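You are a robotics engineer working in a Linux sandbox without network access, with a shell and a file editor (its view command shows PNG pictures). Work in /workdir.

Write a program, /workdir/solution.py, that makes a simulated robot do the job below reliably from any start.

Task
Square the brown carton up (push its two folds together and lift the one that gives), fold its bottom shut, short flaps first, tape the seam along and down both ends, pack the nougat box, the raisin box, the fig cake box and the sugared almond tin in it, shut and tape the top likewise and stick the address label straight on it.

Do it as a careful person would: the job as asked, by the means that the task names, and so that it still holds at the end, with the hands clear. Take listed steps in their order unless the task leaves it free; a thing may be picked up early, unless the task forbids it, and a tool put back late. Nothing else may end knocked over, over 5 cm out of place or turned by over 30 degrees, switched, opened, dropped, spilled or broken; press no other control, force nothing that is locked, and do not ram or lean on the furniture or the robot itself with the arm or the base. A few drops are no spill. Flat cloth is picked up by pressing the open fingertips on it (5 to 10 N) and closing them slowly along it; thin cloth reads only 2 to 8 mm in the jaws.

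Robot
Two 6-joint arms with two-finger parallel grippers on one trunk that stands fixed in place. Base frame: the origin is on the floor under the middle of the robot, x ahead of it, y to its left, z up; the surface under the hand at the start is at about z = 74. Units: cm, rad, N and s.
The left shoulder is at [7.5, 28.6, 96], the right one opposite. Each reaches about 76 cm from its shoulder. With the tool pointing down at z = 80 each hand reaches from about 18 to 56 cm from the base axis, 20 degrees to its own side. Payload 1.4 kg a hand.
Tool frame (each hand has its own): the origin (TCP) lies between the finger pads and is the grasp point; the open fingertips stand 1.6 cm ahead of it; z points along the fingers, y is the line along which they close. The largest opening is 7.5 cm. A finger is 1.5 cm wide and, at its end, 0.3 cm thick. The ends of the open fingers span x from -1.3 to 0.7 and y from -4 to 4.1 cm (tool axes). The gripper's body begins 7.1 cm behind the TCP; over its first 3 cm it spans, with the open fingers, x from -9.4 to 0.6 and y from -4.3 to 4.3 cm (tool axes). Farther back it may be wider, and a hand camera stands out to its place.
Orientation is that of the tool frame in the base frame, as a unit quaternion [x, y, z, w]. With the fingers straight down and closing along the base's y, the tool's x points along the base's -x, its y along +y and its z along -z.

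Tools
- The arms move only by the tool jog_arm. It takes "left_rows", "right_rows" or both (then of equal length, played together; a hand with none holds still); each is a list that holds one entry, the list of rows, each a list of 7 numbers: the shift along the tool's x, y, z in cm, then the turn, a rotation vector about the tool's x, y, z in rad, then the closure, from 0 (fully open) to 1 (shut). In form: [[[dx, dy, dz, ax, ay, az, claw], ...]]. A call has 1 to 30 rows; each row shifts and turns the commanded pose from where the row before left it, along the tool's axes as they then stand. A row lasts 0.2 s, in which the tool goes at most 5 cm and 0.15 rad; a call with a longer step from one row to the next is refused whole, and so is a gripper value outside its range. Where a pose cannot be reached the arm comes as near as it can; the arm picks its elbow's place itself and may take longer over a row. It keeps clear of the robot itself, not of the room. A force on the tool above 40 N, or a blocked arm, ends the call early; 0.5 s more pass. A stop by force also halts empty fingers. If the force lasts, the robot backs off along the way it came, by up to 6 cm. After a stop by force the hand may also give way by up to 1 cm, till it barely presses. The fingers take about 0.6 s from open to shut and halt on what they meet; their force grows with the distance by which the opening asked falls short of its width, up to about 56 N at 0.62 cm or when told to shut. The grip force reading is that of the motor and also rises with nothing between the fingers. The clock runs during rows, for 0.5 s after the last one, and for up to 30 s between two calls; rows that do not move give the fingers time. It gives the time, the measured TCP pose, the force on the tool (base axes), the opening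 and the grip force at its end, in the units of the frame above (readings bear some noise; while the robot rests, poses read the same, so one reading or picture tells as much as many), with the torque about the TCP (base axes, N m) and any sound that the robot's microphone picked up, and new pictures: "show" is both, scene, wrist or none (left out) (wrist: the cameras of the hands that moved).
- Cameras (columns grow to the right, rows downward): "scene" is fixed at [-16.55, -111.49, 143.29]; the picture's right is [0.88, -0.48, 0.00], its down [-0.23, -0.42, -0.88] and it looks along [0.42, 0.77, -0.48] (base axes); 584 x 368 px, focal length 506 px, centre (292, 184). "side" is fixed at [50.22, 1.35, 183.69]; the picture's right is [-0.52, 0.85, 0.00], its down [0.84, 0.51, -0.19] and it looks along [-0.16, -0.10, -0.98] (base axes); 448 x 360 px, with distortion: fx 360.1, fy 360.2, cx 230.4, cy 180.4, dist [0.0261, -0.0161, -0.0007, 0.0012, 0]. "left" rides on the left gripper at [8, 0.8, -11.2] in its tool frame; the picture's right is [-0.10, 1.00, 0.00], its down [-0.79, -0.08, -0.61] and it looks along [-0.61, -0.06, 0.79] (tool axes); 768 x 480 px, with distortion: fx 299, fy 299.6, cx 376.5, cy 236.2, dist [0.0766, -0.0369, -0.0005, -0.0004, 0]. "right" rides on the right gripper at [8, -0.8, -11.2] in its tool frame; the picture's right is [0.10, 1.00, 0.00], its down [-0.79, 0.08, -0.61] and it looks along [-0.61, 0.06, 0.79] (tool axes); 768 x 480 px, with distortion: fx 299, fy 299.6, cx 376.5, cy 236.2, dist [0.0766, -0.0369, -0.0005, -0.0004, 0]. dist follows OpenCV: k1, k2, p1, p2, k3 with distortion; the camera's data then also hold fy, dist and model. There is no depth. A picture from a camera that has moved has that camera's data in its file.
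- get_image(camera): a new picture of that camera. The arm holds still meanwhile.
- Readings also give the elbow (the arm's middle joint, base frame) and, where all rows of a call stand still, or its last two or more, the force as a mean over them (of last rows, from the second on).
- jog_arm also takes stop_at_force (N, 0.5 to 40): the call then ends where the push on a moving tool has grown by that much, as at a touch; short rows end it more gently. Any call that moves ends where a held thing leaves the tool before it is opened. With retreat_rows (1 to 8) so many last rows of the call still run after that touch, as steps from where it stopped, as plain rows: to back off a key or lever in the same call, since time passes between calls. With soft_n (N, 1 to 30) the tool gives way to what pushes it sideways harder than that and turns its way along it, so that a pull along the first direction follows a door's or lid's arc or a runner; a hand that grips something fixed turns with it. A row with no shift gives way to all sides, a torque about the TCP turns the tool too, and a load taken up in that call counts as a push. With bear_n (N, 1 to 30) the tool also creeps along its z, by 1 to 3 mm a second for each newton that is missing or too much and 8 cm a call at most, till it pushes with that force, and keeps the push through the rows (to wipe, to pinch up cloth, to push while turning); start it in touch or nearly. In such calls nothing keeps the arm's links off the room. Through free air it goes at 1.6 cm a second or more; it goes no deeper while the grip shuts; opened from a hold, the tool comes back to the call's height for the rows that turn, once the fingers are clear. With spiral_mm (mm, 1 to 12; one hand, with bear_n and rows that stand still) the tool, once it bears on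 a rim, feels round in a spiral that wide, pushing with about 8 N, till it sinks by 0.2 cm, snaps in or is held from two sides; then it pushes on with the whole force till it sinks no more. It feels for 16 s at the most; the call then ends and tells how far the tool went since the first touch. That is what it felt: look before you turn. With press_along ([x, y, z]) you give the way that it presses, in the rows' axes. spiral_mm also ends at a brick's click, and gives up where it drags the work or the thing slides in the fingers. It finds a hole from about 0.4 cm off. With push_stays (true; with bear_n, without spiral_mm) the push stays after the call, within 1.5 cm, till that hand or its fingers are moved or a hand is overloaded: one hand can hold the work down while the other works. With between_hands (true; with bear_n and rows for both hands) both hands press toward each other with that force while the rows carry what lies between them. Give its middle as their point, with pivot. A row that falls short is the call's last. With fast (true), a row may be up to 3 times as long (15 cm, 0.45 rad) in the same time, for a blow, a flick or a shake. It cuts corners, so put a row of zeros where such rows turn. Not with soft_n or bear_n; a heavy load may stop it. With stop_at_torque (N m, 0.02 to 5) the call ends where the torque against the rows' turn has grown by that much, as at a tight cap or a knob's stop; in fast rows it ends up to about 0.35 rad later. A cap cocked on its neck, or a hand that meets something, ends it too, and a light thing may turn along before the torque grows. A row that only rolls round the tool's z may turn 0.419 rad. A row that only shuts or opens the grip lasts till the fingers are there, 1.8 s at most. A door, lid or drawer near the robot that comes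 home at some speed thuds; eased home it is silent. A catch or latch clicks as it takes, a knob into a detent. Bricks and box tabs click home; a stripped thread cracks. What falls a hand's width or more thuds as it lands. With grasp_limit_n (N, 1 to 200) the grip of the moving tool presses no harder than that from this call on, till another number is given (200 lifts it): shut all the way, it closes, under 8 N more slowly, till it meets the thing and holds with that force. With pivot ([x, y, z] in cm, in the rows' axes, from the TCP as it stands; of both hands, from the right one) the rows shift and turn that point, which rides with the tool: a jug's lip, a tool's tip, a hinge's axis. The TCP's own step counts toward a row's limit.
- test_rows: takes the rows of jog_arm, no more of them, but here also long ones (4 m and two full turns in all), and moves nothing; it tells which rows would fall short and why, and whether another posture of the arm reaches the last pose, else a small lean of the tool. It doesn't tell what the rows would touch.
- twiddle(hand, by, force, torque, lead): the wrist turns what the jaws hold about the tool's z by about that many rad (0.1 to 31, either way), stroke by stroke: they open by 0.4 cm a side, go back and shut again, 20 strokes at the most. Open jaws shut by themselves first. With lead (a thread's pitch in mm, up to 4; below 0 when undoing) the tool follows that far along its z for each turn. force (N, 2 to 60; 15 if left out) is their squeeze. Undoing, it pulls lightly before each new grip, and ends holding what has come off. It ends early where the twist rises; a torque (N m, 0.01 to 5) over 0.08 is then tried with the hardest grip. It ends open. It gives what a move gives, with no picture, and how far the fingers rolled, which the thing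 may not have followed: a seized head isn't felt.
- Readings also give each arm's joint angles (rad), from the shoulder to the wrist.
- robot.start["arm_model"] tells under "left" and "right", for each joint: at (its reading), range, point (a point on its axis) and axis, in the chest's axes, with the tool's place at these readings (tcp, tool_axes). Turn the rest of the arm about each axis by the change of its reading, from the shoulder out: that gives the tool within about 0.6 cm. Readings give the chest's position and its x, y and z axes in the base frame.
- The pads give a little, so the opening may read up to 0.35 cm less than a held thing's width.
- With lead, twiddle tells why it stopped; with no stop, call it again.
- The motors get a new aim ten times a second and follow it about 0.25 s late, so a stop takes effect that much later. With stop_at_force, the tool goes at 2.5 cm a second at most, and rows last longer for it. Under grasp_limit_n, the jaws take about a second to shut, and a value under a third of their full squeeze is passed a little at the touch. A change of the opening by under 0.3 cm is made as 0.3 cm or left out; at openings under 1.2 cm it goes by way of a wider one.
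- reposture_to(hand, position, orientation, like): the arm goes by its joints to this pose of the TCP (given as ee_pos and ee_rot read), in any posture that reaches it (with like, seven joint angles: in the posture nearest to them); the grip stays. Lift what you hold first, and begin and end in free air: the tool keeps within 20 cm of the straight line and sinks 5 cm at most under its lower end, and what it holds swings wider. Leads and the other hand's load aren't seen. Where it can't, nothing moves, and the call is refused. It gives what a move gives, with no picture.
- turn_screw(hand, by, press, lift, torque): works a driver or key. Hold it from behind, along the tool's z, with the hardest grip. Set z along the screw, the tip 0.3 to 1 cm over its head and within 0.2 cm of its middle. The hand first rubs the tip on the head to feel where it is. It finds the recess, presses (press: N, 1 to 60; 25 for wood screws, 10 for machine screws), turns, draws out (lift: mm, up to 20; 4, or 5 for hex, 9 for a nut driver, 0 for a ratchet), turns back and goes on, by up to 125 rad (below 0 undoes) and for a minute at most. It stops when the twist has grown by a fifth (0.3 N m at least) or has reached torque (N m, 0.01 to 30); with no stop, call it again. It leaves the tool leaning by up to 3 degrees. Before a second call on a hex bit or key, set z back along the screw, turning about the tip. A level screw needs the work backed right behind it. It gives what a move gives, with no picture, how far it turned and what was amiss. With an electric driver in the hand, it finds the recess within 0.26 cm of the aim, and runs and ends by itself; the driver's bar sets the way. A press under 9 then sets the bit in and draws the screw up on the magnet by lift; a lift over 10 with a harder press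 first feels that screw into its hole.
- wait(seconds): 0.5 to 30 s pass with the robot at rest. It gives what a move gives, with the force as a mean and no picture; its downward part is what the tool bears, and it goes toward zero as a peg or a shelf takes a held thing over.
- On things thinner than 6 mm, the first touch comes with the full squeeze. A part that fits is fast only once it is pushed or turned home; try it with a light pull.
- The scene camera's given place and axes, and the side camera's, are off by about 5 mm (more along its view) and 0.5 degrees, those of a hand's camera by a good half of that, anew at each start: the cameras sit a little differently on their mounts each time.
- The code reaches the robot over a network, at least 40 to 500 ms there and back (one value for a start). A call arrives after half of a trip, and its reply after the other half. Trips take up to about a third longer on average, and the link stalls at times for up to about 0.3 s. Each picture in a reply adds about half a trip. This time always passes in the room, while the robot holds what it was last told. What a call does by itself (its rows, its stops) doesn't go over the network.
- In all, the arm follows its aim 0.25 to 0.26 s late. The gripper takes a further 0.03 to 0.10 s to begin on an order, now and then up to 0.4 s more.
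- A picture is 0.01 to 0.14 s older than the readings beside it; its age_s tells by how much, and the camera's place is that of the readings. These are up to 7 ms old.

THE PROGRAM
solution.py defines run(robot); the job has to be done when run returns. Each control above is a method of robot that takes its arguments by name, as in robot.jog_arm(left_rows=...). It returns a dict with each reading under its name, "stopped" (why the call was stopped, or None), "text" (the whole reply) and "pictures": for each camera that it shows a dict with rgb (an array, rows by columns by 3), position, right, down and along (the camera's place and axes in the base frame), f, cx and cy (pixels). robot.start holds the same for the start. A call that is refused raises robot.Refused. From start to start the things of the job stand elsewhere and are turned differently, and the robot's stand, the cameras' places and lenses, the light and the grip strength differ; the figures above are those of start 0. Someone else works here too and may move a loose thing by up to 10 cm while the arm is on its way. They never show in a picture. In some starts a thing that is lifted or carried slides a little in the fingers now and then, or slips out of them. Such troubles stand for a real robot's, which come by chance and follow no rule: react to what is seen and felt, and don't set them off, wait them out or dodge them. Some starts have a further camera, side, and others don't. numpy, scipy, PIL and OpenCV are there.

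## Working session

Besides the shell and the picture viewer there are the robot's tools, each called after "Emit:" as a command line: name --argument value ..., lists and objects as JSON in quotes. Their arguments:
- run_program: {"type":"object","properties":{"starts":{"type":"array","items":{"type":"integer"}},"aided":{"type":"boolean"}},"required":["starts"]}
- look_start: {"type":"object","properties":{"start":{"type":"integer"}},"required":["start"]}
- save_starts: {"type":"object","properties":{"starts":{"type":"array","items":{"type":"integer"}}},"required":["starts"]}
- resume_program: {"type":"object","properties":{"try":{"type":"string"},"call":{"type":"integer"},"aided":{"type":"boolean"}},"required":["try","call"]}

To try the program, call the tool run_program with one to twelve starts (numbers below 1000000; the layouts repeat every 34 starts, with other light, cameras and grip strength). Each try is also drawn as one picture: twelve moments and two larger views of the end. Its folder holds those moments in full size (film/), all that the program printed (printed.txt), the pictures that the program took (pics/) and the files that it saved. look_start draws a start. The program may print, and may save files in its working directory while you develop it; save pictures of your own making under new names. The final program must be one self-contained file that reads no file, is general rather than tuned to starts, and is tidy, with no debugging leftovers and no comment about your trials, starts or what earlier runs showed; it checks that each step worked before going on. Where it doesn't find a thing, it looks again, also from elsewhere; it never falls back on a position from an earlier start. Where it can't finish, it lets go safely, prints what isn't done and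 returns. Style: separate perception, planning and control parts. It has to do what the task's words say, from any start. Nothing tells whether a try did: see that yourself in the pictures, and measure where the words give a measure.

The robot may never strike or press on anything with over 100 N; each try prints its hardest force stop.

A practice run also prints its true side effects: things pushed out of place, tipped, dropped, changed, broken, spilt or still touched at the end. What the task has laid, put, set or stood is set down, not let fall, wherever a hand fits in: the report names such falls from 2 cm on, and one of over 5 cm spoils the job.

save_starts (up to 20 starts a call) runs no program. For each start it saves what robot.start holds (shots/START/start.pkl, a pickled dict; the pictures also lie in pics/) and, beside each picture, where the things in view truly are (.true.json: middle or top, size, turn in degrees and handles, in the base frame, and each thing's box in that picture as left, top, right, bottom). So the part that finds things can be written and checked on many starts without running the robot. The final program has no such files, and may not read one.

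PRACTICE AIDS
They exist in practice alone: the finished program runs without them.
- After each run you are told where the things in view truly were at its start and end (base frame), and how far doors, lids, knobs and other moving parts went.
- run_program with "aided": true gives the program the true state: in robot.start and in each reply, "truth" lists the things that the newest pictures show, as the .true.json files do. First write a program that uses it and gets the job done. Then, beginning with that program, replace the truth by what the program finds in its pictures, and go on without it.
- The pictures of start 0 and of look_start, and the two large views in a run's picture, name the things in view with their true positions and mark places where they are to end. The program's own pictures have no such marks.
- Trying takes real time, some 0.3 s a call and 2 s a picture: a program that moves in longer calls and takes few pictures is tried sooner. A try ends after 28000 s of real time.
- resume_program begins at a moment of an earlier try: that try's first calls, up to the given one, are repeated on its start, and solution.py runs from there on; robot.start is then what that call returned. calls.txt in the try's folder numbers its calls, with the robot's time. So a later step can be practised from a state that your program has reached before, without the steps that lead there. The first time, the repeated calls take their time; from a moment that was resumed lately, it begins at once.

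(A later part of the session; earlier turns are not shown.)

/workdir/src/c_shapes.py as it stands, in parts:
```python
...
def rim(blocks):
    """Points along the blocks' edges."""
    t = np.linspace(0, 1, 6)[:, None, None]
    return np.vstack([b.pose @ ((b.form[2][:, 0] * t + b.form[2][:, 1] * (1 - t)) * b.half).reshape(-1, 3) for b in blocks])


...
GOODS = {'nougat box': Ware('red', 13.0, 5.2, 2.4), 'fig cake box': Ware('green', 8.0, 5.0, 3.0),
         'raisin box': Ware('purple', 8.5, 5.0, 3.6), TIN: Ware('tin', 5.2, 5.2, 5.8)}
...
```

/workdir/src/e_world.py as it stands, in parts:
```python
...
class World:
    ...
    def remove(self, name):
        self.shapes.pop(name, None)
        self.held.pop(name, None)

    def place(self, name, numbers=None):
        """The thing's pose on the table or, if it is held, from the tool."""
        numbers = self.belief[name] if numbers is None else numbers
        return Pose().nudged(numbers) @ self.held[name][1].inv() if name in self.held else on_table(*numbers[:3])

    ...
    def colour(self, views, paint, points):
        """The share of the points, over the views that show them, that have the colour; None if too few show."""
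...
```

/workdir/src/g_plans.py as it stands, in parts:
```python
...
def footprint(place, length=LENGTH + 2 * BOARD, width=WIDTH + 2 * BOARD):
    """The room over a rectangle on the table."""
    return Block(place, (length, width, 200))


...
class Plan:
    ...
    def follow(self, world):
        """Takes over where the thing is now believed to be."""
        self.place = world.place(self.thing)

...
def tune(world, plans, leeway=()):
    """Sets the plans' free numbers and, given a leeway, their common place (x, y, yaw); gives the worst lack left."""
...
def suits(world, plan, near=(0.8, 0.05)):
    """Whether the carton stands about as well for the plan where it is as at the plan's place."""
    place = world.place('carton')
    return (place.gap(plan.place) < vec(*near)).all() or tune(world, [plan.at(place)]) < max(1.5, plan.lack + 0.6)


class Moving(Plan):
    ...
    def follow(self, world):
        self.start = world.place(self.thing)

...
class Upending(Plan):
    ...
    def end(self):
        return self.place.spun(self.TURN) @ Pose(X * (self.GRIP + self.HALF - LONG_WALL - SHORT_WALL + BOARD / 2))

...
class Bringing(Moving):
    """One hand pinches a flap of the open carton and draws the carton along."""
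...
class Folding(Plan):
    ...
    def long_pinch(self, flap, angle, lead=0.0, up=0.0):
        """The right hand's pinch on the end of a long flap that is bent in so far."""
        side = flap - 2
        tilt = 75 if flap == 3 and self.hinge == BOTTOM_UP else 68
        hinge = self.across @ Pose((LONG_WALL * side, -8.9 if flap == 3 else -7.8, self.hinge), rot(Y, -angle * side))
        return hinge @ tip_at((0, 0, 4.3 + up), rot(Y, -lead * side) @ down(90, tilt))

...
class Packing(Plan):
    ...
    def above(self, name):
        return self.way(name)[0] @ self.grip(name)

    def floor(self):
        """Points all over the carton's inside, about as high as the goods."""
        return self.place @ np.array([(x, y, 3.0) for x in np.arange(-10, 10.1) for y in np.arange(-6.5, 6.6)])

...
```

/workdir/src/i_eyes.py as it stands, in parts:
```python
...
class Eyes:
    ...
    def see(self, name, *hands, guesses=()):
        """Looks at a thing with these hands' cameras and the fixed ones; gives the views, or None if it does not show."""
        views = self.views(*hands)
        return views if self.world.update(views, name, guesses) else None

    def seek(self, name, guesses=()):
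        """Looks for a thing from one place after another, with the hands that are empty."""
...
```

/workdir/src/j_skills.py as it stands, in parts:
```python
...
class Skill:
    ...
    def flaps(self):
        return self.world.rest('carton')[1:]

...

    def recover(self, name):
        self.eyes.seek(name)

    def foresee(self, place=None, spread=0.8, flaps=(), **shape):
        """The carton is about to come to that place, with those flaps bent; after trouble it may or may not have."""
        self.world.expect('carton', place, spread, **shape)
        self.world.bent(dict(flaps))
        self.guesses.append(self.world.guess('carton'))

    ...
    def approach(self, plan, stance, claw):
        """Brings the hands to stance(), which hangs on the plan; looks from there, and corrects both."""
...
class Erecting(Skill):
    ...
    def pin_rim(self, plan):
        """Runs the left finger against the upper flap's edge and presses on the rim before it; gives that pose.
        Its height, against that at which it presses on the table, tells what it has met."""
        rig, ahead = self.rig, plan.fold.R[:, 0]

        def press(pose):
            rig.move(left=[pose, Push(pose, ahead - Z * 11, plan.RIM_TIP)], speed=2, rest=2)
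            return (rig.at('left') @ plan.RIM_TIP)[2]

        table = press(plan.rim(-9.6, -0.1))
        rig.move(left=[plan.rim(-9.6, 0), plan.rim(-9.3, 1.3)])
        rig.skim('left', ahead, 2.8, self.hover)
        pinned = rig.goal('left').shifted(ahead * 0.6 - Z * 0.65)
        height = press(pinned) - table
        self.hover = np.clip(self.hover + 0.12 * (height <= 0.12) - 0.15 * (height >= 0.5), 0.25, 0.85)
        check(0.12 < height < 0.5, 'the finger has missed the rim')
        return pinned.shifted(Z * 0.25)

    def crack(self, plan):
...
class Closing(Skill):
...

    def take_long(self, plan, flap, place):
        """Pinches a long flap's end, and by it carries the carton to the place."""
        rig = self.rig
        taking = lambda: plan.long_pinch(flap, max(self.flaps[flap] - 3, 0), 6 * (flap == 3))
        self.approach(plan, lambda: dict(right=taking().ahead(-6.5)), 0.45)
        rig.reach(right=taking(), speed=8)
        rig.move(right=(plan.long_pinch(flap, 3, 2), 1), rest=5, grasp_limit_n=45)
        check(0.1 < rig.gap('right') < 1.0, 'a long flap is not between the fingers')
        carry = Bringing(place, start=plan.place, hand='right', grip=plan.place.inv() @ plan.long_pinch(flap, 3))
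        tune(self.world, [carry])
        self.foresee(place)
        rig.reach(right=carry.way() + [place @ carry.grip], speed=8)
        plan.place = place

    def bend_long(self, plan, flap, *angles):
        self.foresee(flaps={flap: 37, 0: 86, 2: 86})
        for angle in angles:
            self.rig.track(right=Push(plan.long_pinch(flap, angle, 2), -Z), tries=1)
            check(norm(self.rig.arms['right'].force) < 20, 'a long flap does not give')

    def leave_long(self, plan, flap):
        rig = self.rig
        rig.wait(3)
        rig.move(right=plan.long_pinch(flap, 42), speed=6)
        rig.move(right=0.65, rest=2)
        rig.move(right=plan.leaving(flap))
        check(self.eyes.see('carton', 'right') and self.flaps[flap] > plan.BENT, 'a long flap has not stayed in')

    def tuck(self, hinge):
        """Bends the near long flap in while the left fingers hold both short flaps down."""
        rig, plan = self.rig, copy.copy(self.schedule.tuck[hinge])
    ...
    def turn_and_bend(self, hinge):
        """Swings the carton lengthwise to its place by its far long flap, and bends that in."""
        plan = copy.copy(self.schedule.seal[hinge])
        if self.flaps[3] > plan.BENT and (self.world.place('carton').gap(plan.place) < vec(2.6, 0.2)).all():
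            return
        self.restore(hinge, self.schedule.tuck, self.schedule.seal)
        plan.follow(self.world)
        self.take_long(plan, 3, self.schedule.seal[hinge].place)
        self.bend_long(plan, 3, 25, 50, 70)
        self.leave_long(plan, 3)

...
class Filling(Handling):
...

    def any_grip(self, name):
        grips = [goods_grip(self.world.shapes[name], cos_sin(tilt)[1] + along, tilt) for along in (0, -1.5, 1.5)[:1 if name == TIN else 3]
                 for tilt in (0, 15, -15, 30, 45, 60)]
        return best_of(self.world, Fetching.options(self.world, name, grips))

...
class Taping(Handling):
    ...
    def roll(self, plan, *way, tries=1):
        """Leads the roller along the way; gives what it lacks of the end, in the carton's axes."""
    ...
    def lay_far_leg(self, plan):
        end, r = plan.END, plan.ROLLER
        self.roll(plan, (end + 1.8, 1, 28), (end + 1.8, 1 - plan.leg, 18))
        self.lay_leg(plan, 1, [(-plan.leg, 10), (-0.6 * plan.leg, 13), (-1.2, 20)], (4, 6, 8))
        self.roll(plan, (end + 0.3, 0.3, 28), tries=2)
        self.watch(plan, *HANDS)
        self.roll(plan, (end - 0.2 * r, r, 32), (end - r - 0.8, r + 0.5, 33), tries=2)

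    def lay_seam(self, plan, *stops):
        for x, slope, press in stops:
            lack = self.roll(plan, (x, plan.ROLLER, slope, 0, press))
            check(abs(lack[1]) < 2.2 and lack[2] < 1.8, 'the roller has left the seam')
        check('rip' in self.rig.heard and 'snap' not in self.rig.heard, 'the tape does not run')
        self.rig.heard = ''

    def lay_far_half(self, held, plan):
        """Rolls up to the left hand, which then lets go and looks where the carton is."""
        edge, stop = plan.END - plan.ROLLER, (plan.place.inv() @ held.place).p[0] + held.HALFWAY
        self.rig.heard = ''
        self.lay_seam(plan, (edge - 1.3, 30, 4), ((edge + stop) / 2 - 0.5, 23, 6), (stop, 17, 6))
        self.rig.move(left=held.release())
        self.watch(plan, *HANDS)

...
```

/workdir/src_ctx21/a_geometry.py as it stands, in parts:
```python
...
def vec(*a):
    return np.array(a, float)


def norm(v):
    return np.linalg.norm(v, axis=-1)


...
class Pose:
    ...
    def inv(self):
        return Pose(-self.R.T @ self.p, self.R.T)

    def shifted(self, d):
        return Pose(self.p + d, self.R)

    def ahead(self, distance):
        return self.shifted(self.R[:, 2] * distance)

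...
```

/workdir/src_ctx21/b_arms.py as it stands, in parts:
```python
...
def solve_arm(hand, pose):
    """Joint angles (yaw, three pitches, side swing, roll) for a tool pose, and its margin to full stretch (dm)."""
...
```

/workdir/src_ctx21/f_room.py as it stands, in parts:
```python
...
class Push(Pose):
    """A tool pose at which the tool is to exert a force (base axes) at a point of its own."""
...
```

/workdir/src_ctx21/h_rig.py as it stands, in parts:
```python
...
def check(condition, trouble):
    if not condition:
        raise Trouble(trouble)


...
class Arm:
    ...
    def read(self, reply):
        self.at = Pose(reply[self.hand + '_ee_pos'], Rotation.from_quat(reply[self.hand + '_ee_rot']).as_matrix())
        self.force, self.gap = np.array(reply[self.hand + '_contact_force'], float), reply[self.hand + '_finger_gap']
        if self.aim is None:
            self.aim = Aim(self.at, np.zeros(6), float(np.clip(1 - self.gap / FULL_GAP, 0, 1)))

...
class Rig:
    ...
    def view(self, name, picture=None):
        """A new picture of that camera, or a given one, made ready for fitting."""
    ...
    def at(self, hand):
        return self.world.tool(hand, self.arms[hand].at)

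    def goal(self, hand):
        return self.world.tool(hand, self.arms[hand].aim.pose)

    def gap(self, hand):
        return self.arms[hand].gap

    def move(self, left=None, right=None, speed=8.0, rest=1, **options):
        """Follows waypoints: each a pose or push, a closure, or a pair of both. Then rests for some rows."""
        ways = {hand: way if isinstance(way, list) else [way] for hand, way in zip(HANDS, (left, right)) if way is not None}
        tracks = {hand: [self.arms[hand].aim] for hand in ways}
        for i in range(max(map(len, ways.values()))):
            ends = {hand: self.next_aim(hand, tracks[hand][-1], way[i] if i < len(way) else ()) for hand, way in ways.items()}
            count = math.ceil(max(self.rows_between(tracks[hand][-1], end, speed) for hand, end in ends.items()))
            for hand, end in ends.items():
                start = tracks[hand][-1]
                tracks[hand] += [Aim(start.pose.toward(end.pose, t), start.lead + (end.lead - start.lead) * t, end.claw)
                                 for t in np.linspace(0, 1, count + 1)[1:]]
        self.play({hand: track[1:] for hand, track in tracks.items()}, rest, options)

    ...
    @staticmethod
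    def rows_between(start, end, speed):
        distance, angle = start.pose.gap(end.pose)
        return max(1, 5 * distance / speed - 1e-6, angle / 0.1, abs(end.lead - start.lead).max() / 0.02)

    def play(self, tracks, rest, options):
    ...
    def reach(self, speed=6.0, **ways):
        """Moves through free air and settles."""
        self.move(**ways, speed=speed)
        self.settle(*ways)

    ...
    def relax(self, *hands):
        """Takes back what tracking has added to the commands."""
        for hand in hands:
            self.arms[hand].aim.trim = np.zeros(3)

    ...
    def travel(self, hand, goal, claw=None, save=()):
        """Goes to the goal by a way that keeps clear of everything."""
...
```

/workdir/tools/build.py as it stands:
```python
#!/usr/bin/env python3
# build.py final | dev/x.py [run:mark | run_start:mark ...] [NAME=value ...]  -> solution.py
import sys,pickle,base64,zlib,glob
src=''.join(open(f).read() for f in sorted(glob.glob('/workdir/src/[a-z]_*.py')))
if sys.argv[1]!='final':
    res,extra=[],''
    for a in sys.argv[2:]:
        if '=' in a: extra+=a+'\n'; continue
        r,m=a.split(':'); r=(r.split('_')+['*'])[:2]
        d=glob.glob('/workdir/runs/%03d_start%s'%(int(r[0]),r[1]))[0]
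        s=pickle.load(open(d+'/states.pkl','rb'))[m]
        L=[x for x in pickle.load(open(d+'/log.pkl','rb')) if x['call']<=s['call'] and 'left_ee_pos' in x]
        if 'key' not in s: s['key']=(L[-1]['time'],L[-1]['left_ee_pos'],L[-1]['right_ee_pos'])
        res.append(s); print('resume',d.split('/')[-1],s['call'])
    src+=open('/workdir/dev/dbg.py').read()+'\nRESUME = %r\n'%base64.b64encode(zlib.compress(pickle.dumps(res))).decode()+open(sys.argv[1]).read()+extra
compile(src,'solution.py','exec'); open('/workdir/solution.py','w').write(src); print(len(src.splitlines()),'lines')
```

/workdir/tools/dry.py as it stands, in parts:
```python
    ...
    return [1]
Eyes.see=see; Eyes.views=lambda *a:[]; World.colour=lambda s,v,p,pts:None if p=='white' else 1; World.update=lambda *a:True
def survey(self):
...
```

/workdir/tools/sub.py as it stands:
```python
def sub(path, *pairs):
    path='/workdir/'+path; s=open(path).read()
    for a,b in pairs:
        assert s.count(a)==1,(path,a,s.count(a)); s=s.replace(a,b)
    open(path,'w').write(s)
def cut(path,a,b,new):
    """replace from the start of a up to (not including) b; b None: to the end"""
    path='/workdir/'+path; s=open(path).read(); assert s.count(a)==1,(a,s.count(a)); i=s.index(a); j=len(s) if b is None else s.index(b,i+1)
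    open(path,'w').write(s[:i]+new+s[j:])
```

```bash
cd /workdir && cat > /tmp/e3.py <<'EOF'
exec(open('/workdir/tools/sub.py').read())
cut('src/j_skills.py','''    def recover(self, name):
        """Finds a thing that has left''','    def any_grip','''    def shows_inside(self, name):
        plan = copy.copy(self.schedule.pack)
        plan.follow(self.world)
        self.rig.travel('left', plan.above(name), 0, [name])
        return (self.world.colour([self.rig.view('left')], GOODS[name].paint, plan.floor()) or 0) > 0.015

    def recover(self, name):
        """Finds a thing that has left the jaws. It is packed if it shows in the carton, or was over it and shows nowhere else."""
        world = self.world
        if world.shapes['carton'] is lying_carton:
            return self.eyes.seek(name)
        if not self.shows_inside(name):
            with contextlib.suppress(Trouble):
                self.eyes.seek(name)
            if footprint(world.place('carton')).distance(world.place(name).p + Z) > 0:
                return
        world.remove(name)

''')
# ---- the carry by a long flap
cut('src/j_skills.py','    def take_long(','    def bend_long','''    def take_long(self, plan, flap, place):
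        """Pinches a long flap's end, and by it carries the carton to the place."""
        rig = self.rig
        taking = lambda up=0.0: plan.long_pinch(flap, max(self.flaps[flap] - 3, 0), 6 * (flap == 3), up)
        self.approach(plan, lambda: dict(right=taking(4.5).ahead(-3.6) if abs(plan.place.yaw) < 35 else taking().ahead(-6.5)), 0.45)
        rig.reach(right=taking(), speed=8)
        rig.move(right=(plan.long_pinch(flap, 3, 2), 1), rest=5, grasp_limit_n=45)
        check(0.1 < rig.gap('right') < 1.0, 'a long flap is not between the fingers')
        self.foresee(flaps={flap: 3})
        self.carry(Bringing(place, start=plan.place, hand='right', grip=plan.place.inv() @ plan.long_pinch(flap, 3)))
        plan.follow(self.world)

    def carry(self, course):
        """Draws the carton along in legs; after each, the hand leads by as much as the carton is seen to lag."""
        rig, world, grip = self.rig, self.world, course.grip
        if (course.start.gap(course.place) < vec(0.7, 0.025)).all():
            return
        tune(world, [course])
        far = (course.start.gap(course.place) > vec(6, 0.3)).any()
        for shares in [np.linspace(0, 0.6, 5), (0.75, 0.9, 1), (1,), (1,)] if far else [(0, 0.5, 1), (1,)]:
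            self.foresee(course.pose(shares[-1]), 1.2)
            rig.reach(right=[course.pose(share).shifted(Z * 0.35) @ grip for share in shares], speed=8)
            check(norm(rig.arms['right'].force) < 18, 'something holds the carton back')
            if self.eyes.see('carton', 'right'):
                grip = world.place('carton').inv() @ rig.goal('right').shifted(Z * -0.35)
            check((grip.gap(course.grip) < vec(3.5, 0.2)).all(), 'the carton does not follow the hand')
            if (world.place('carton').gap(course.place) < vec(0.7, 0.025)).all():
                break

''')
sub('src/j_skills.py',
("""        if self.flaps[3] > plan.BENT and (self.world.place('carton').gap(plan.place) < vec(2.6, 0.2)).all():
            return
""","""        near = (self.world.place('carton').gap(plan.place) < vec(2.6, 0.2)).all()
        if self.flaps[3] > plan.BENT and near and (self.attempt != 1 or suits(self.world, plan)):
            return
"""),
# ---- the rim
("""            rig.move(left=[pose, Push(pose, ahead - Z * 11, plan.RIM_TIP)], speed=2, rest=2)
            return (rig.at('left') @ plan.RIM_TIP)[2]

        table = press(plan.rim(-9.6, -0.1))
""","""            rig.move(left=[pose, Push(pose, ahead - Z * 6.5, plan.RIM_TIP)], speed=2, rest=2)
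            rig.relax('left')
            pose = pose.shifted(Z * (rig.at('left') @ plan.RIM_TIP - pose @ plan.RIM_TIP))
            rig.move(left=Push(pose, ahead - Z * 11, plan.RIM_TIP), speed=2, rest=2)
            return pose, (rig.at('left') @ plan.RIM_TIP)[2]

        table = press(plan.rim(-9.6, -0.1))[1]
"""),
("""        pinned = rig.goal('left').shifted(ahead * 0.6 - Z * 0.65)
        height = press(pinned) - table
""","""        pinned, level = press(rig.goal('left').shifted(ahead * 0.6 - Z * 0.65))
        height = level - table
"""),
("        return pinned.shifted(Z * 0.25)\n","        return pinned\n"),
# ---- the tape
("(end - r - 0.8, r + 0.5, 33), tries=2)","(end - r - 1.4, r + 0.5, 33, -2), tries=2)"),
("""            lack = self.roll(plan, (x, plan.ROLLER, slope, 0, press))
""","""            lack = self.roll(plan, (x, plan.ROLLER, slope, -2, press))
            if lack[0] < -1.2:
                self.rig.relax('right')
                self.roll(plan, (x - lack[0], plan.ROLLER + 0.9, slope, -2), (x, plan.ROLLER + 0.9, slope, -2), tries=2)
                lack = self.roll(plan, (x, plan.ROLLER, slope, -2, press))
"""),
("(edge - 1.3, 30, 4)","(edge - 1.8, 30, 4)"))
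sub('src/h_rig.py',
("self.rows_between(tracks[hand][-1], end, speed)","self.rows_between(hand, tracks[hand][-1], end, speed)"),
("""    def rows_between(start, end, speed):
        distance, angle = start.pose.gap(end.pose)
        return max(1, 5 * distance / speed - 1e-6, angle / 0.1, abs(end.lead - start.lead).max() / 0.02)
""","""    def rows_between(hand, start, end, speed):
        distance, angle = start.pose.gap(end.pose)
        swing = abs(solve_arm(hand, end.pose)[0] - solve_arm(hand, start.pose)[0])[:3].max()
        return max(1, 5 * distance / speed - 1e-6, 80 * swing / speed, angle / 0.1, abs(end.lead - start.lead).max() / 0.02)
"""))
EOF
python3 /tmp/e3.py && python3 tools/tape.py 119_88 2>/dev/null | head -5; cat tools/tape.py | head -30; grep -n "TROUBLE\|!!" runs/119_start{36,50,53,78,88}/trace.txt | cut -c1-200
```

```text
# tape.py run a b: roller against the true carton
exec(open('/workdir/tools/vis.py').read())
d=rundir(*sys.argv[1].split('_')); L=log_of(d); S=pickle.load(open(d+'/states.pkl','rb')); np.set_printoptions(precision=1)
F=sorted(glob.glob(d+'/fit*.pkl')); Ws=[(int(f[-7:-4]),_unflat(pickle.load(open(f,'rb')))[0]) for f in F]; Ws=[(c,w) for c,w in Ws if 'gun' in w.held]
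for r in L:
    if int(sys.argv[2])<=r['call']<=int(sys.argv[3]) and r['name']!='get_image' and Ws:
        W=min(Ws,key=lambda cw:abs(cw[0]-r['call']))[1]
        T=truth_of(r); st=true_state(T); tl=lambda h:(lambda t:t.nudged(hand_slope(h,t)@r['flaws'][h]))(tool_of(r,h))
        G=tl('right')@W.place('gun')@GUN_ROLLER; o='%d %s'%(r['call'],[w for w in r['where'].split() if not w.startswith('roll')][0].split(':')[0][-9:])
        if st:
            M=st[0]; up=M.R[2,2]>0; K=Pose(M.p,M.R if up else M.R@rot(X,180)); K=K if K.R[0,0]>0 else K.spun(180)
            o+=' c%s y%.0f tip%.1f roller%s'%(M.p[:2],K.yaw,math.degrees(math.asin(K.R[2,0])),K.inv()@G.p-Z*5.0)+' fl%s'%(st[2] if up else st[3])[1::2].round()
        else: o+=' abs%s'%G.p
        if 'red tape gun' in T: o+=' gun%s'%(T['red tape gun']['centre']-G@vec(-13.6,4.8,0))
        print((o+' s%.0f F%s l%.1f %s'%(math.degrees(math.asin(G.R[0,0])),np.round(r['right_contact_force']).astype(int),(tl('left')@EDGE)[2]-74,r.get('heard') or '')).replace('[ ','[').replace('  ',' ').replace('. ',' '))
runs/119_start36/trace.txt:24:#153 !! stopped in row 13 (left hand): the arm was blocked (hand on something outside); the commanded pose is now the press:2287 pin_rim:2294 crack:2304
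runs/119_start36/trace.txt:25:#153 TROUBLE stopped in row 13 (left hand): the arm was blocked (hand on something outside); the commanded pose is now the measured one press:2287 pin_rim:2294 crack:2304
runs/119_start36/trace.txt:29:#198 TROUBLE the finger has missed the rim pin_rim:2296 crack:2304 square:2276 TRUE [51.5 -33.9 74.7] z-axis -27/0 sh 88 T[0 0 -0 nan] B[0 0 -0 -0]
runs/119_start36/trace.txt:35:#263 !! stopped in row 13 (left hand): the arm was blocked (hand on something outside); the commanded pose is now the press:2287 pin_rim:2294 crack:2304
runs/119_start36/trace.txt:36:#263 TROUBLE stopped in row 13 (left hand): the arm was blocked (hand on something outside); the commanded pose is now the measured one press:2287 pin_rim:2294 crack:2304
runs/119_start36/trace.txt:42:#327 !! stopped in row 13 (left hand): the arm was blocked (hand on something outside); the commanded pose is now the press:2287 pin_rim:2294 crack:2304
runs/119_start36/trace.txt:43:#327 TROUBLE stopped in row 13 (left hand): the arm was blocked (hand on something outside); the commanded pose is now the measured one press:2287 pin_rim:2294 crack:2304
runs/119_start36/trace.txt:141:#972 TROUBLE a long flap does not give bend_long:2446 turn_and_bend:2483 insist:2164 TRUE [45.9 -10.2 80.9] yaw -161 sh 0 up[86 46 87 31] low[90 90 nan 90]
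runs/119_start36/trace.txt:145:#989 !! right row 2 (row 2: the arm would meet the robot's body; short by 0.8 cm and 0.0 rad) take_long:2433 turn_and_bend:2482 insist:2164
runs/119_start36/trace.txt:146:#989 TROUBLE a hand fell short of its goal take_long:2433 turn_and_bend:2482 insist:2164 TRUE [44.7 -10.1 79 ] yaw -177 sh 1 up[86 23 84 31] low[90 90 nan 90]
runs/119_start36/trace.txt:151:#1018 !! right row 2 (row 2: the arm would meet the robot's body; short by 1.2 cm and 0.0 rad) take_long:2433 turn_and_bend:2482 insist:2164
runs/119_start36/trace.txt:152:#1018 TROUBLE a hand fell short of its goal take_long:2433 turn_and_bend:2482 insist:2164 TRUE [46.9 -12.5 79 ] yaw 176 sh 0 up[85 24 84 31] low[90 90 nan 90]
runs/119_start50/trace.txt:17:#69 TROUBLE the raisin box is not between the fingers take:2504 take_goods:2535 park:2545 TRUE [42.6 -29.2 74.7] z-axis 13/0 sh 88 T[0 nan nan nan] B[0 0 -0 0]
runs/119_start50/trace.txt:124:#810 TROUBLE a long flap does not give bend_long:2446 turn_and_bend:2483 insist:2164 TRUE [44.6 -10.5 79.8] yaw -167 sh 0 up[86 48 87 34] low[90 90 nan 90]
runs/119_start50/trace.txt:128:#837 !! right row 15 (row 15: the arm would meet the robot's body; short by 0.5 cm and 0.017 rad) approach:2217 take_long:2432 turn_and_bend:2482
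runs/119_start50/trace.txt:129:#838 !! right row 1 (row 1: the arm would meet the robot's body; short by 0.8 cm and 0.035 rad) approach:2217 take_long:2432 turn_and_bend:2482
runs/119_start50/trace.txt:131:#842 !! right row 1 (row 1: the arm would meet the robot's body; short by 0.8 cm and 0.052 rad) approach:2222 take_long:2432 turn_and_bend:2482
runs/119_start50/trace.txt:132:#843 !! right row 1 (row 1: the arm would meet the robot's body; short by 1.8 cm and 0.017 rad) take_long:2433 turn_and_bend:2482 insist:2164
runs/119_start50/trace.txt:133:#843 TROUBLE a hand fell short of its goal take_long:2433 turn_and_bend:2482 insist:2164 TRUE [45.9 -12.2 79 ] yaw 177 sh 0 up[86 25 85 35] low[90 90 nan 90]
runs/119_start53/trace.txt:121:#794 TROUBLE the carton has left its place fold_longs:2491 insist:2164 run:2966 TRUE [48.1 -13.9 79 ] yaw -179 sh 1 up[87 50 87 50] low[90 90 nan 90]
runs/119_start53/trace.txt:126:#829 TROUBLE the carton has left its place fold_longs:2491 insist:2164 run:2966 TRUE [48.1 -13.9 79 ] yaw -179 sh 1 up[87 52 88 50] low[90 90 nan 90]
runs/119_start53/trace.txt:140:#916 TROUBLE the tape does not run lay_seam:2659 lay_far_half:2666 tape:2626 TRUE [48.1 -13.9 79 ] yaw -179 sh 1 up[90 90 90 86] low[nan nan nan 90]
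runs/119_start53/trace.txt:142:#917 !! left row 4 (row 4: the arm would meet the other arm; short by 0.6 cm and 0.017 rad) back_off:2186 insist:2168 run:2966
runs/119_start53/trace.txt:151:#962 !! right row 1 (row 1: the arm would meet the other arm; short by 1.1 cm and 0.017 rad) roll:2590 lay_seam:2657 lay_far_half:2666
runs/119_start53/trace.txt:152:#962 TROUBLE a hand fell short of its goal roll:2590 lay_seam:2657 lay_far_half:2666 TRUE [48.1 -13.9 79 ] yaw -179 sh 1 up[90 90 90 87] low[nan nan nan 90]
runs/119_start53/trace.txt:154:#963 !! left row 6 (row 6: the arm would meet the other arm; short by 0.7 cm and 0.0 rad) back_off:2186 insist:2168 run:2966
runs/119_start53/trace.txt:163:#1010 !! right row 1 (row 1: the arm would meet the other arm; short by 2.4 cm and 0.017 rad) roll:2590 lay_seam:2657 lay_far_half:2666
runs/119_start53/trace.txt:164:#1010 TROUBLE a hand fell short of its goal roll:2590 lay_seam:2657 lay_far_half:2666 TRUE [46.7 -13.3 79 ] yaw -177 sh 1 up[90 90 90 87] low[nan nan nan 90]
runs/119_start53/trace.txt:174:#1054 !! right row 1 (row 1: the arm would meet the other arm; short by 1.2 cm and 0.017 rad) roll:2590 lay_seam:2657 lay_far_half:2666
runs/119_start53/trace.txt:175:#1054 TROUBLE a hand fell short of its goal roll:2590 lay_seam:2657 lay_far_half:2666 TRUE [42 -13.6 79 ] yaw -173 sh 1 up[90 90 90 87] low[nan nan nan 90]
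runs/119_start53/trace.txt:177:#1055 !! left row 6 (row 6: the arm would meet the other arm; short by 0.8 cm and 0.0 rad) back_off:2186 insist:2168 run:2966
runs/119_start53/trace.txt:185:#1102 !! right row 1 (row 1: the arm would meet the other arm; short by 2.1 cm and 0.017 rad) roll:2590 lay_seam:2657 lay_far_half:2666
runs/119_start53/trace.txt:186:#1102 TROUBLE a hand fell short of its goal roll:2590 lay_seam:2657 lay_far_half:2666 TRUE [41.5 -13 79 ] yaw -169 sh 1 up[90 90 90 87] low[nan nan nan 90]
runs/119_start78/trace.txt:21:#118 TROUBLE the finger has missed the rim pin_rim:2296 crack:2304 square:2276 TRUE [47.9 -20.1 74.7] z-axis -15/0 sh 88 T[0 0 -0 nan] B[0 0 -0 -0]
runs/119_start78/trace.txt:87:#543 TROUBLE the nougat box is not between the fingers take:2504 take_goods:2535 pack:2564 TRUE [39.6 -2.6 79 ] yaw -125 sh 1 up[1 -1 -1 -1] low[nan nan 90 nan]
```

```bash
cd /workdir && python3 tools/dry.py "[19]" & python3 tools/dry.py "[26]"; wait
```

```text
Traceback (most recent call last):
  File "/workdir/tools/dry.py", line 86, in <module>
    try: action()
         ~~~~~~^^
  File "/workdir/tools/dry.py", line 45, in <lambda>
    Skill.insist=lambda self,step,*a:step(*a)
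                                     ~~~~^^^^
  File "/workdir/src/j_skills.py", line 478, in pack
    self.recover(name)
    ~~~~~~~~~~~~^^^^^^
  File "/workdir/src/j_skills.py", line 430, in recover
    if not self.shows_inside(name):
           ~~~~~~~~~~~~~~~~~^^^^^^
  File "/workdir/src/j_skills.py", line 423, in shows_inside
    return (self.world.colour([self.rig.view('left')], GOODS[name].paint, plan.floor()) or 0) > 0.015
                               ~~~~~~~~~~~~~^^^^^^^^
  File "/workdir/src/h_rig.py", line 98, in view
    view = View(name, picture or self.call('get_image', camera=name)['pictures'][name])
                                 ~~~~~~~~~^^^^^^^^^^^^^^^^^^^^^^^^^^
  File "/workdir/src/h_rig.py", line 89, in call
    return self.take(getattr(self.robot, name)(**arguments))
                     ~~~~~~~^^^^^^^^^^^^^^^^^^
AttributeError: 'Fake' object has no attribute 'get_image'
Traceback (most recent call last):
  File "/workdir/tools/dry.py", line 86, in <module>
    try: action()
         ~~~~~~^^
  File "/workdir/tools/dry.py", line 45, in <lambda>
    Skill.insist=lambda self,step,*a:step(*a)
                                     ~~~~^^^^
  File "/workdir/src/j_skills.py", line 478, in pack
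    self.recover(name)
    ~~~~~~~~~~~~^^^^^^
  File "/workdir/src/j_skills.py", line 430, in recover
    if not self.shows_inside(name):
           ~~~~~~~~~~~~~~~~~^^^^^^
  File "/workdir/src/j_skills.py", line 423, in shows_inside
    return (self.world.colour([self.rig.view('left')], GOODS[name].paint, plan.floor()) or 0) > 0.015
                               ~~~~~~~~~~~~~^^^^^^^^
  File "/workdir/src/h_rig.py", line 98, in view
    view = View(name, picture or self.call('get_image', camera=name)['pictures'][name])
                                 ~~~~~~~~~^^^^^^^^^^^^^^^^^^^^^^^^^^
  File "/workdir/src/h_rig.py", line 89, in call
    return self.take(getattr(self.robot, name)(**arguments))
                     ~~~~~~~^^^^^^^^^^^^^^^^^^
AttributeError: 'Fake' object has no attribute 'get_image'
```

```bash
cd /workdir && sed -i 's/^Eyes.see=see;/Rig.view=lambda *a:None; Eyes.see=see;/' tools/dry.py && (python3 tools/dry.py "[19]" & python3 tools/dry.py "[26]"; wait)
```

```text
26 sim 1117 calls 452 pics 214 cpu 58 sug(30,50) slidelr1.0 bring bring | 
19 sim 1198 calls 488 pics 223 cpu 82 fig(31,32) nou(44,32) rai(31,23) sug(30,13) slidelr1.0 bring bring | 
```

```bash
cd /workdir && python3 tools/build.py dev/x_job.py STOP=None PATIENCE=9
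```

```text
3059 lines
```

Emit:
run_program --starts '[60,53,68,67,48,92,61,40,69,37,39,45]' --aided true

```text
start 60: the program ran to its end; ended at 1420 s after 905 calls; force stops 0; side effects: none; picture: runs/120_start60/film.png
truly, at the start (base frame, cm): brown carton middle [36.9, -3.9, 74.2], turned -82.0 degrees; nougat box middle [48.4, 29.7, 75.2], turned -92.0 degrees; brown carton inside top [32.7, -4.5, 81.8], turned -82.0 degrees; raisin box middle [35.5, 38.8, 75.8], turned -137.0 degrees; fig cake box middle [33.7, 21.7, 75.5], turned -76.0 degrees; sugared almond tin middle [36.9, 12.4, 76.9], turned 93.0 degrees; address label middle [50.7, 15.3, 81.5], turned -89.0 degrees; brown carton left bottom flap middle [28.3, -1.6, 74.8], turned to 0.0 degrees (shut 90.0, open 0.0); brown carton front bottom flap middle [28.4, -5.1, 74.2], turned to 0.0 degrees (shut 90.0, open 0.0); brown carton left wall middle [36.4, -0.5, 74.8], turned to 2.0 degrees (shut 90.0, open 0.0); brown carton back bottom flap middle [30.4, -19.9, 75.1], turned to 0.0 degrees (shut 90.0, open 0.0); brown carton back wall middle [38.9, -18.8, 75.1], turned to 178.0 degrees (shut 90.0, open 0.0); brown carton right bottom flap middle [31.2, -23.4, 74.4], turned to -0.0 degrees (shut 90.0, open 0.0); brown carton left top flap middle [44.6, 0.7, 74.8], turned to 0.0 degrees (shut 90.0, open 0.0); brown carton front top flap middle [45.5, -2.8, 74.2], turned to 0.0 degrees (shut 90.0, open 0.0); brown carton right wall middle [39.4, -22.3, 74.4], turned to 2.0 degrees (shut 90.0, open 0.0)
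truly, at the end (base frame, cm): brown carton middle [53.9, -6.8, 79.0], turned -3.0 degrees; address label middle [53.6, -11.2, 84.1], turned -94.0 degrees; red tape gun middle [48.2, -42.2, 76.9], turned 15.0 degrees; brown carton left top flap middle [46.2, -14.0, 83.4], turned to 89.7 degrees (shut 90.0, open 0.0); brown carton left wall middle [42.3, -13.8, 79.0], turned to 90.0 degrees (shut 90.0, open 0.0); brown carton back top flap middle [53.3, -18.3, 83.8], turned to 90.0 degrees (shut 90.0, open 0.0); brown carton back wall middle [53.1, -22.1, 79.0], turned to 90.0 degrees (shut 90.0, open 0.0); label feeder middle [53.3, 15.4, 77.7], turned -89.0 degrees; brown carton front top flap middle [53.7, -10.6, 83.8], turned to 89.8 degrees (shut 90.0, open 0.0); brown carton back bottom flap middle [53.3, -18.3, 74.2], turned to 90.0 degrees (shut 90.0, open 0.0)
truly, parts that move: brown carton left bottom flap turns from 90 (shut) to 0 (open) degrees: 0 at the start, -0.5 to 137.3 on the way, 89.7 at the end; brown carton front bottom flap turns from 90 (shut) to 0 (open) degrees: 0 at the start, -5.7 to 90.3 on the way, 90 at the end; brown carton left wall turns from 90 (shut) to 0 (open) degrees: 2 at the start, 2 to 91.3 on the way, 90 at the end; brown carton back bottom flap turns from 90 (shut) to 0 (open) degrees: 0 at the start, -5.5 to 90.3 on the way, 90 at the end; brown carton back wall turns from 90 (shut) to 0 (open) degrees: 178 at the start, 50.2 to 178 on the way, 90 at the end; brown carton right bottom flap turns from 90 (shut) to 0 (open) degrees: -0 at the start, -0.5 to 118.7 on the way, 89.7 at the end; brown carton left top flap turns from 90 (shut) to 0 (open) degrees: 0 at the start, -0.3 to 109.6 on the way, 89.7 at the end; brown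 carton front top flap turns from 90 (shut) to 0 (open) degrees: 0 at the start, -13.8 to 89.9 on the way, 89.8 at the end
Done.

start 53: the program ran to its end; ended at 642 s after 364 calls; force stops 0; side effects: none; picture: runs/120_start53/film.png
truly, at the start (base frame, cm): brown carton middle [47.2, -31.5, 74.2], turned -108.0 degrees; nougat box middle [46.5, 7.0, 75.2], turned -74.0 degrees; brown carton inside top [43.2, -30.3, 81.8], turned -108.0 degrees; raisin box middle [32.6, 10.9, 75.8], turned 47.0 degrees; fig cake box middle [32.4, -1.9, 75.5], turned 100.0 degrees; sugared almond tin middle [34.3, -15.2, 76.9], turned 71.0 degrees; address label middle [59.2, 1.3, 81.5], turned -65.0 degrees; brown carton front bottom flap middle [39.0, -28.9, 74.2], turned to 0.0 degrees (shut 90.0, open 0.0); brown carton left bottom flap middle [40.4, -25.7, 74.8], turned to 0.0 degrees (shut 90.0, open 0.0); brown carton left wall middle [48.3, -28.2, 74.8], turned to 2.0 degrees (shut 90.0, open 0.0); brown carton back bottom flap middle [34.5, -43.2, 75.1], turned to 0.0 degrees (shut 90.0, open 0.0); brown carton back wall middle [42.7, -45.8, 75.1], turned to 178.0 degrees (shut 90.0, open 0.0); brown carton right bottom flap middle [33.8, -46.7, 74.4], turned to -0.0 degrees (shut 90.0, open 0.0); brown carton right wall middle [41.6, -49.2, 74.4], turned to 2.0 degrees (shut 90.0, open 0.0); brown carton left top flap middle [56.2, -30.7, 74.8], turned to 0.0 degrees (shut 90.0, open 0.0); brown carton front top flap middle [55.5, -34.2, 74.2], turned to 0.0 degrees (shut 90.0, open 0.0)
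truly, at the end (base frame, cm): nougat box middle [34.5, 21.6, 75.2], turned 0.0 degrees; brown carton inside top [49.9, -22.4, 81.9], turned -111.0 degrees; raisin box middle [45.4, 28.4, 75.8], turned -61.0 degrees; fig cake box middle [31.1, 30.5, 75.5], turned 180.0 degrees; sugared almond tin middle [45.9, 17.8, 76.9], turned 101.0 degrees; address label middle [59.2, 1.3, 81.5], turned -65.0 degrees; brown carton right bottom flap middle [39.6, -38.3, 74.4], turned to -0.0 degrees (shut 90.0, open 0.0); brown carton left bottom flap middle [47.3, -17.7, 74.8], turned to 0.4 degrees (shut 90.0, open 0.0); brown carton front bottom flap middle [45.7, -20.9, 74.2], turned to -0.0 degrees (shut 90.0, open 0.0); brown carton back bottom flap middle [40.4, -34.9, 75.1], turned to 0.0 degrees (shut 90.0, open 0.0); brown carton right wall middle [47.3, -41.3, 74.4], turned to 2.0 degrees (shut 90.0, open 0.0); brown carton back wall middle [48.5, -38.0, 75.1], turned to 178.0 degrees (shut 90.0, open 0.0); brown carton left wall middle [55.1, -20.6, 74.8], turned to 2.0 degrees (shut 90.0, open 0.0); brown carton right top flap middle [55.0, -44.1, 74.4], turned to -0.1 degrees (shut 90.0, open 0.0); brown carton back top flap middle [56.6, -41.0, 75.1], turned to 0.5 degrees (shut 90.0, open 0.0); label feeder middle [61.6, 2.4, 77.7], turned -65.0 degrees
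truly, parts that move: brown carton front bottom flap turns from 90 (shut) to 0 (open) degrees: 0 at the start, 0 to 0 on the way, -0 at the end; brown carton left bottom flap turns from 90 (shut) to 0 (open) degrees: 0 at the start, 0 to 0.5 on the way, 0.4 at the end; brown carton left wall turns from 90 (shut) to 0 (open) degrees: 2 at the start, 2 to 2 on the way, 2 at the end; brown carton back bottom flap turns from 90 (shut) to 0 (open) degrees: 0 at the start, 0 to 0 on the way, 0 at the end; brown carton back wall turns from 90 (shut) to 0 (open) degrees: 178 at the start, 178 to 178 on the way, 178 at the end; brown carton right bottom flap turns from 90 (shut) to 0 (open) degrees: -0 at the start, -0 to -0 on the way, -0 at the end; brown carton right wall turns from 90 (shut) to 0 (open) degrees: 2 at the start, 2 to 2 on the way, 2 at the end; brown carton left top flap turns from 90 (shut) to 0 (open) degrees: 0 at the start, 0 to 0 on the way, 0 at the end
0 nan] B[0 0 -0 -0]
#159 !! stopped in row 6 (left hand): the arm was blocked (hand on something outside); the commanded pose is now the m press:2323 pin_rim:2326 crack:2340
#159 TROUBLE stopped in row 6 (left hand): the arm was blocked (hand on something outside); the commanded pose is now the measured one press:2323 pin_rim:2326 crack:2340 TRUE [50.9 -31.6 74.7] z-axis -21/0 sh 88 T[0 0 -0 nan] B[0 0 -0 -0]
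#201 TROUBLE the finger has missed the rim pin_rim:2332 crack:2340 square:2309 TRUE [51 -31.9 74.7] z-axis -21/0 sh 88 T[0 0 -0 nan] B[0 0 -0 -0]
#241 TROUBLE the finger has missed the rim pin_rim:2332 crack:2340 square:2309 TRUE [51.2 -32.1 74.7] z-axis -21/0 sh 88 T[0 0 -0 nan] B[0 0 -0 -0]
#286 !! stopped in row 6 (left hand): the arm was blocked (hand on something outside); the commanded pose is now the m press:2323 pin_rim:2326 crack:2340
#286 TROUBLE stopped in row 6 (left hand): the arm was blocked (hand on something outside); the commanded pose is now the measured one press:2323 pin_rim:2326 crack:2340 TRUE [51.2 -30.9 74.7] z-axis -21/0 sh 88 T[0 0 -0 nan] B[0 0 -0 -0]
#312 !! stopped in row 6 (left hand): the arm was blocked (hand on something outside); the commanded pose is now the m press:2323 pin_rim:2326 crack:2340
#312 TROUBLE stopped in row 6 (left hand): the arm was blocked (hand on something outside); the commanded pose is now the measured one press:2323 pin_rim:2326 crack:2340 TRUE [51.2 -30.9 74.7] z-axis -21/0 sh 88 T[0 0 -0 nan] B[0 0 -0 -0]
#338 !! stopped in row 6 (left hand): the arm was blocked (hand on something outside); the commanded pose is now the m press:2323 pin_rim:2326 crack:2340
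#338 TROUBLE stopped in row 6 (left hand): the arm was blocked (hand on something outside); the commanded pose is now the measured one press:2323 pin_rim:2326 crack:2340 TRUE [51.1 -30.9 74.7] z-axis -21/0 sh 88 T[nan 0 -0 nan] B[0 0 -0 -0]
#364 !! stopped in row 6 (left hand): the arm was blocked (hand on something outside); the commanded pose is now the m press:2323 pin_rim:2326 crack:2340
#364 TROUBLE stopped in row 6 (left hand): the arm was blocked (hand on something outside); the commanded pose is now the measured one press:2323 pin_rim:2326 crack:2340 TRUE [51.1 -30.9 74.7] z-axis -21/0 sh 88 T[nan 0 -0 nan] B[0 0 -0 -0]
#364 END 2 square the carton up Trouble('stopped in row 6 (left hand): the arm was blocked (hand on something outside); the commanded pose is now the measured one') play:1987 _djog:2928 jog:2001 check:3018 check:1840

start 68: the program did not end by itself; ended at 88 s after 34 calls; force stops 0; side effects: pc figs is still touched; picture: runs/120_start68/film.png
truly, at the start (base frame, cm): brown carton middle [39.7, -14.5, 74.2], turned -90.0 degrees; nougat box middle [41.9, 23.6, 75.2], turned 100.0 degrees; brown carton inside top [35.5, -14.5, 81.8], turned -90.0 degrees; raisin box middle [25.4, 20.5, 75.8], turned 149.0 degrees; fig cake box middle [28.2, 6.5, 75.5], turned -4.0 degrees; sugared almond tin middle [41.0, 0.7, 76.9], turned 12.0 degrees; address label middle [50.2, 13.0, 81.5], turned -90.0 degrees; brown carton left bottom flap middle [31.5, -11.0, 74.8], turned to 0.0 degrees (shut 90.0, open 0.0); brown carton front bottom flap middle [31.1, -14.5, 74.2], turned to 0.0 degrees (shut 90.0, open 0.0); brown carton left wall middle [39.7, -11.0, 74.8], turned to 2.0 degrees (shut 90.0, open 0.0); brown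 carton back bottom flap middle [31.1, -29.5, 75.1], turned to 0.0 degrees (shut 90.0, open 0.0); brown carton left top flap middle [47.9, -11.0, 74.8], turned to 0.0 degrees (shut 90.0, open 0.0); brown carton back wall middle [39.7, -29.5, 75.1], turned to 178.0 degrees (shut 90.0, open 0.0); brown carton front top flap middle [48.3, -14.5, 74.2], turned to 0.0 degrees (shut 90.0, open 0.0); brown carton right bottom flap middle [31.4, -33.0, 74.4], turned to -0.0 degrees (shut 90.0, open 0.0); brown carton right wall middle [39.7, -33.0, 74.4], turned to 2.0 degrees (shut 90.0, open 0.0)
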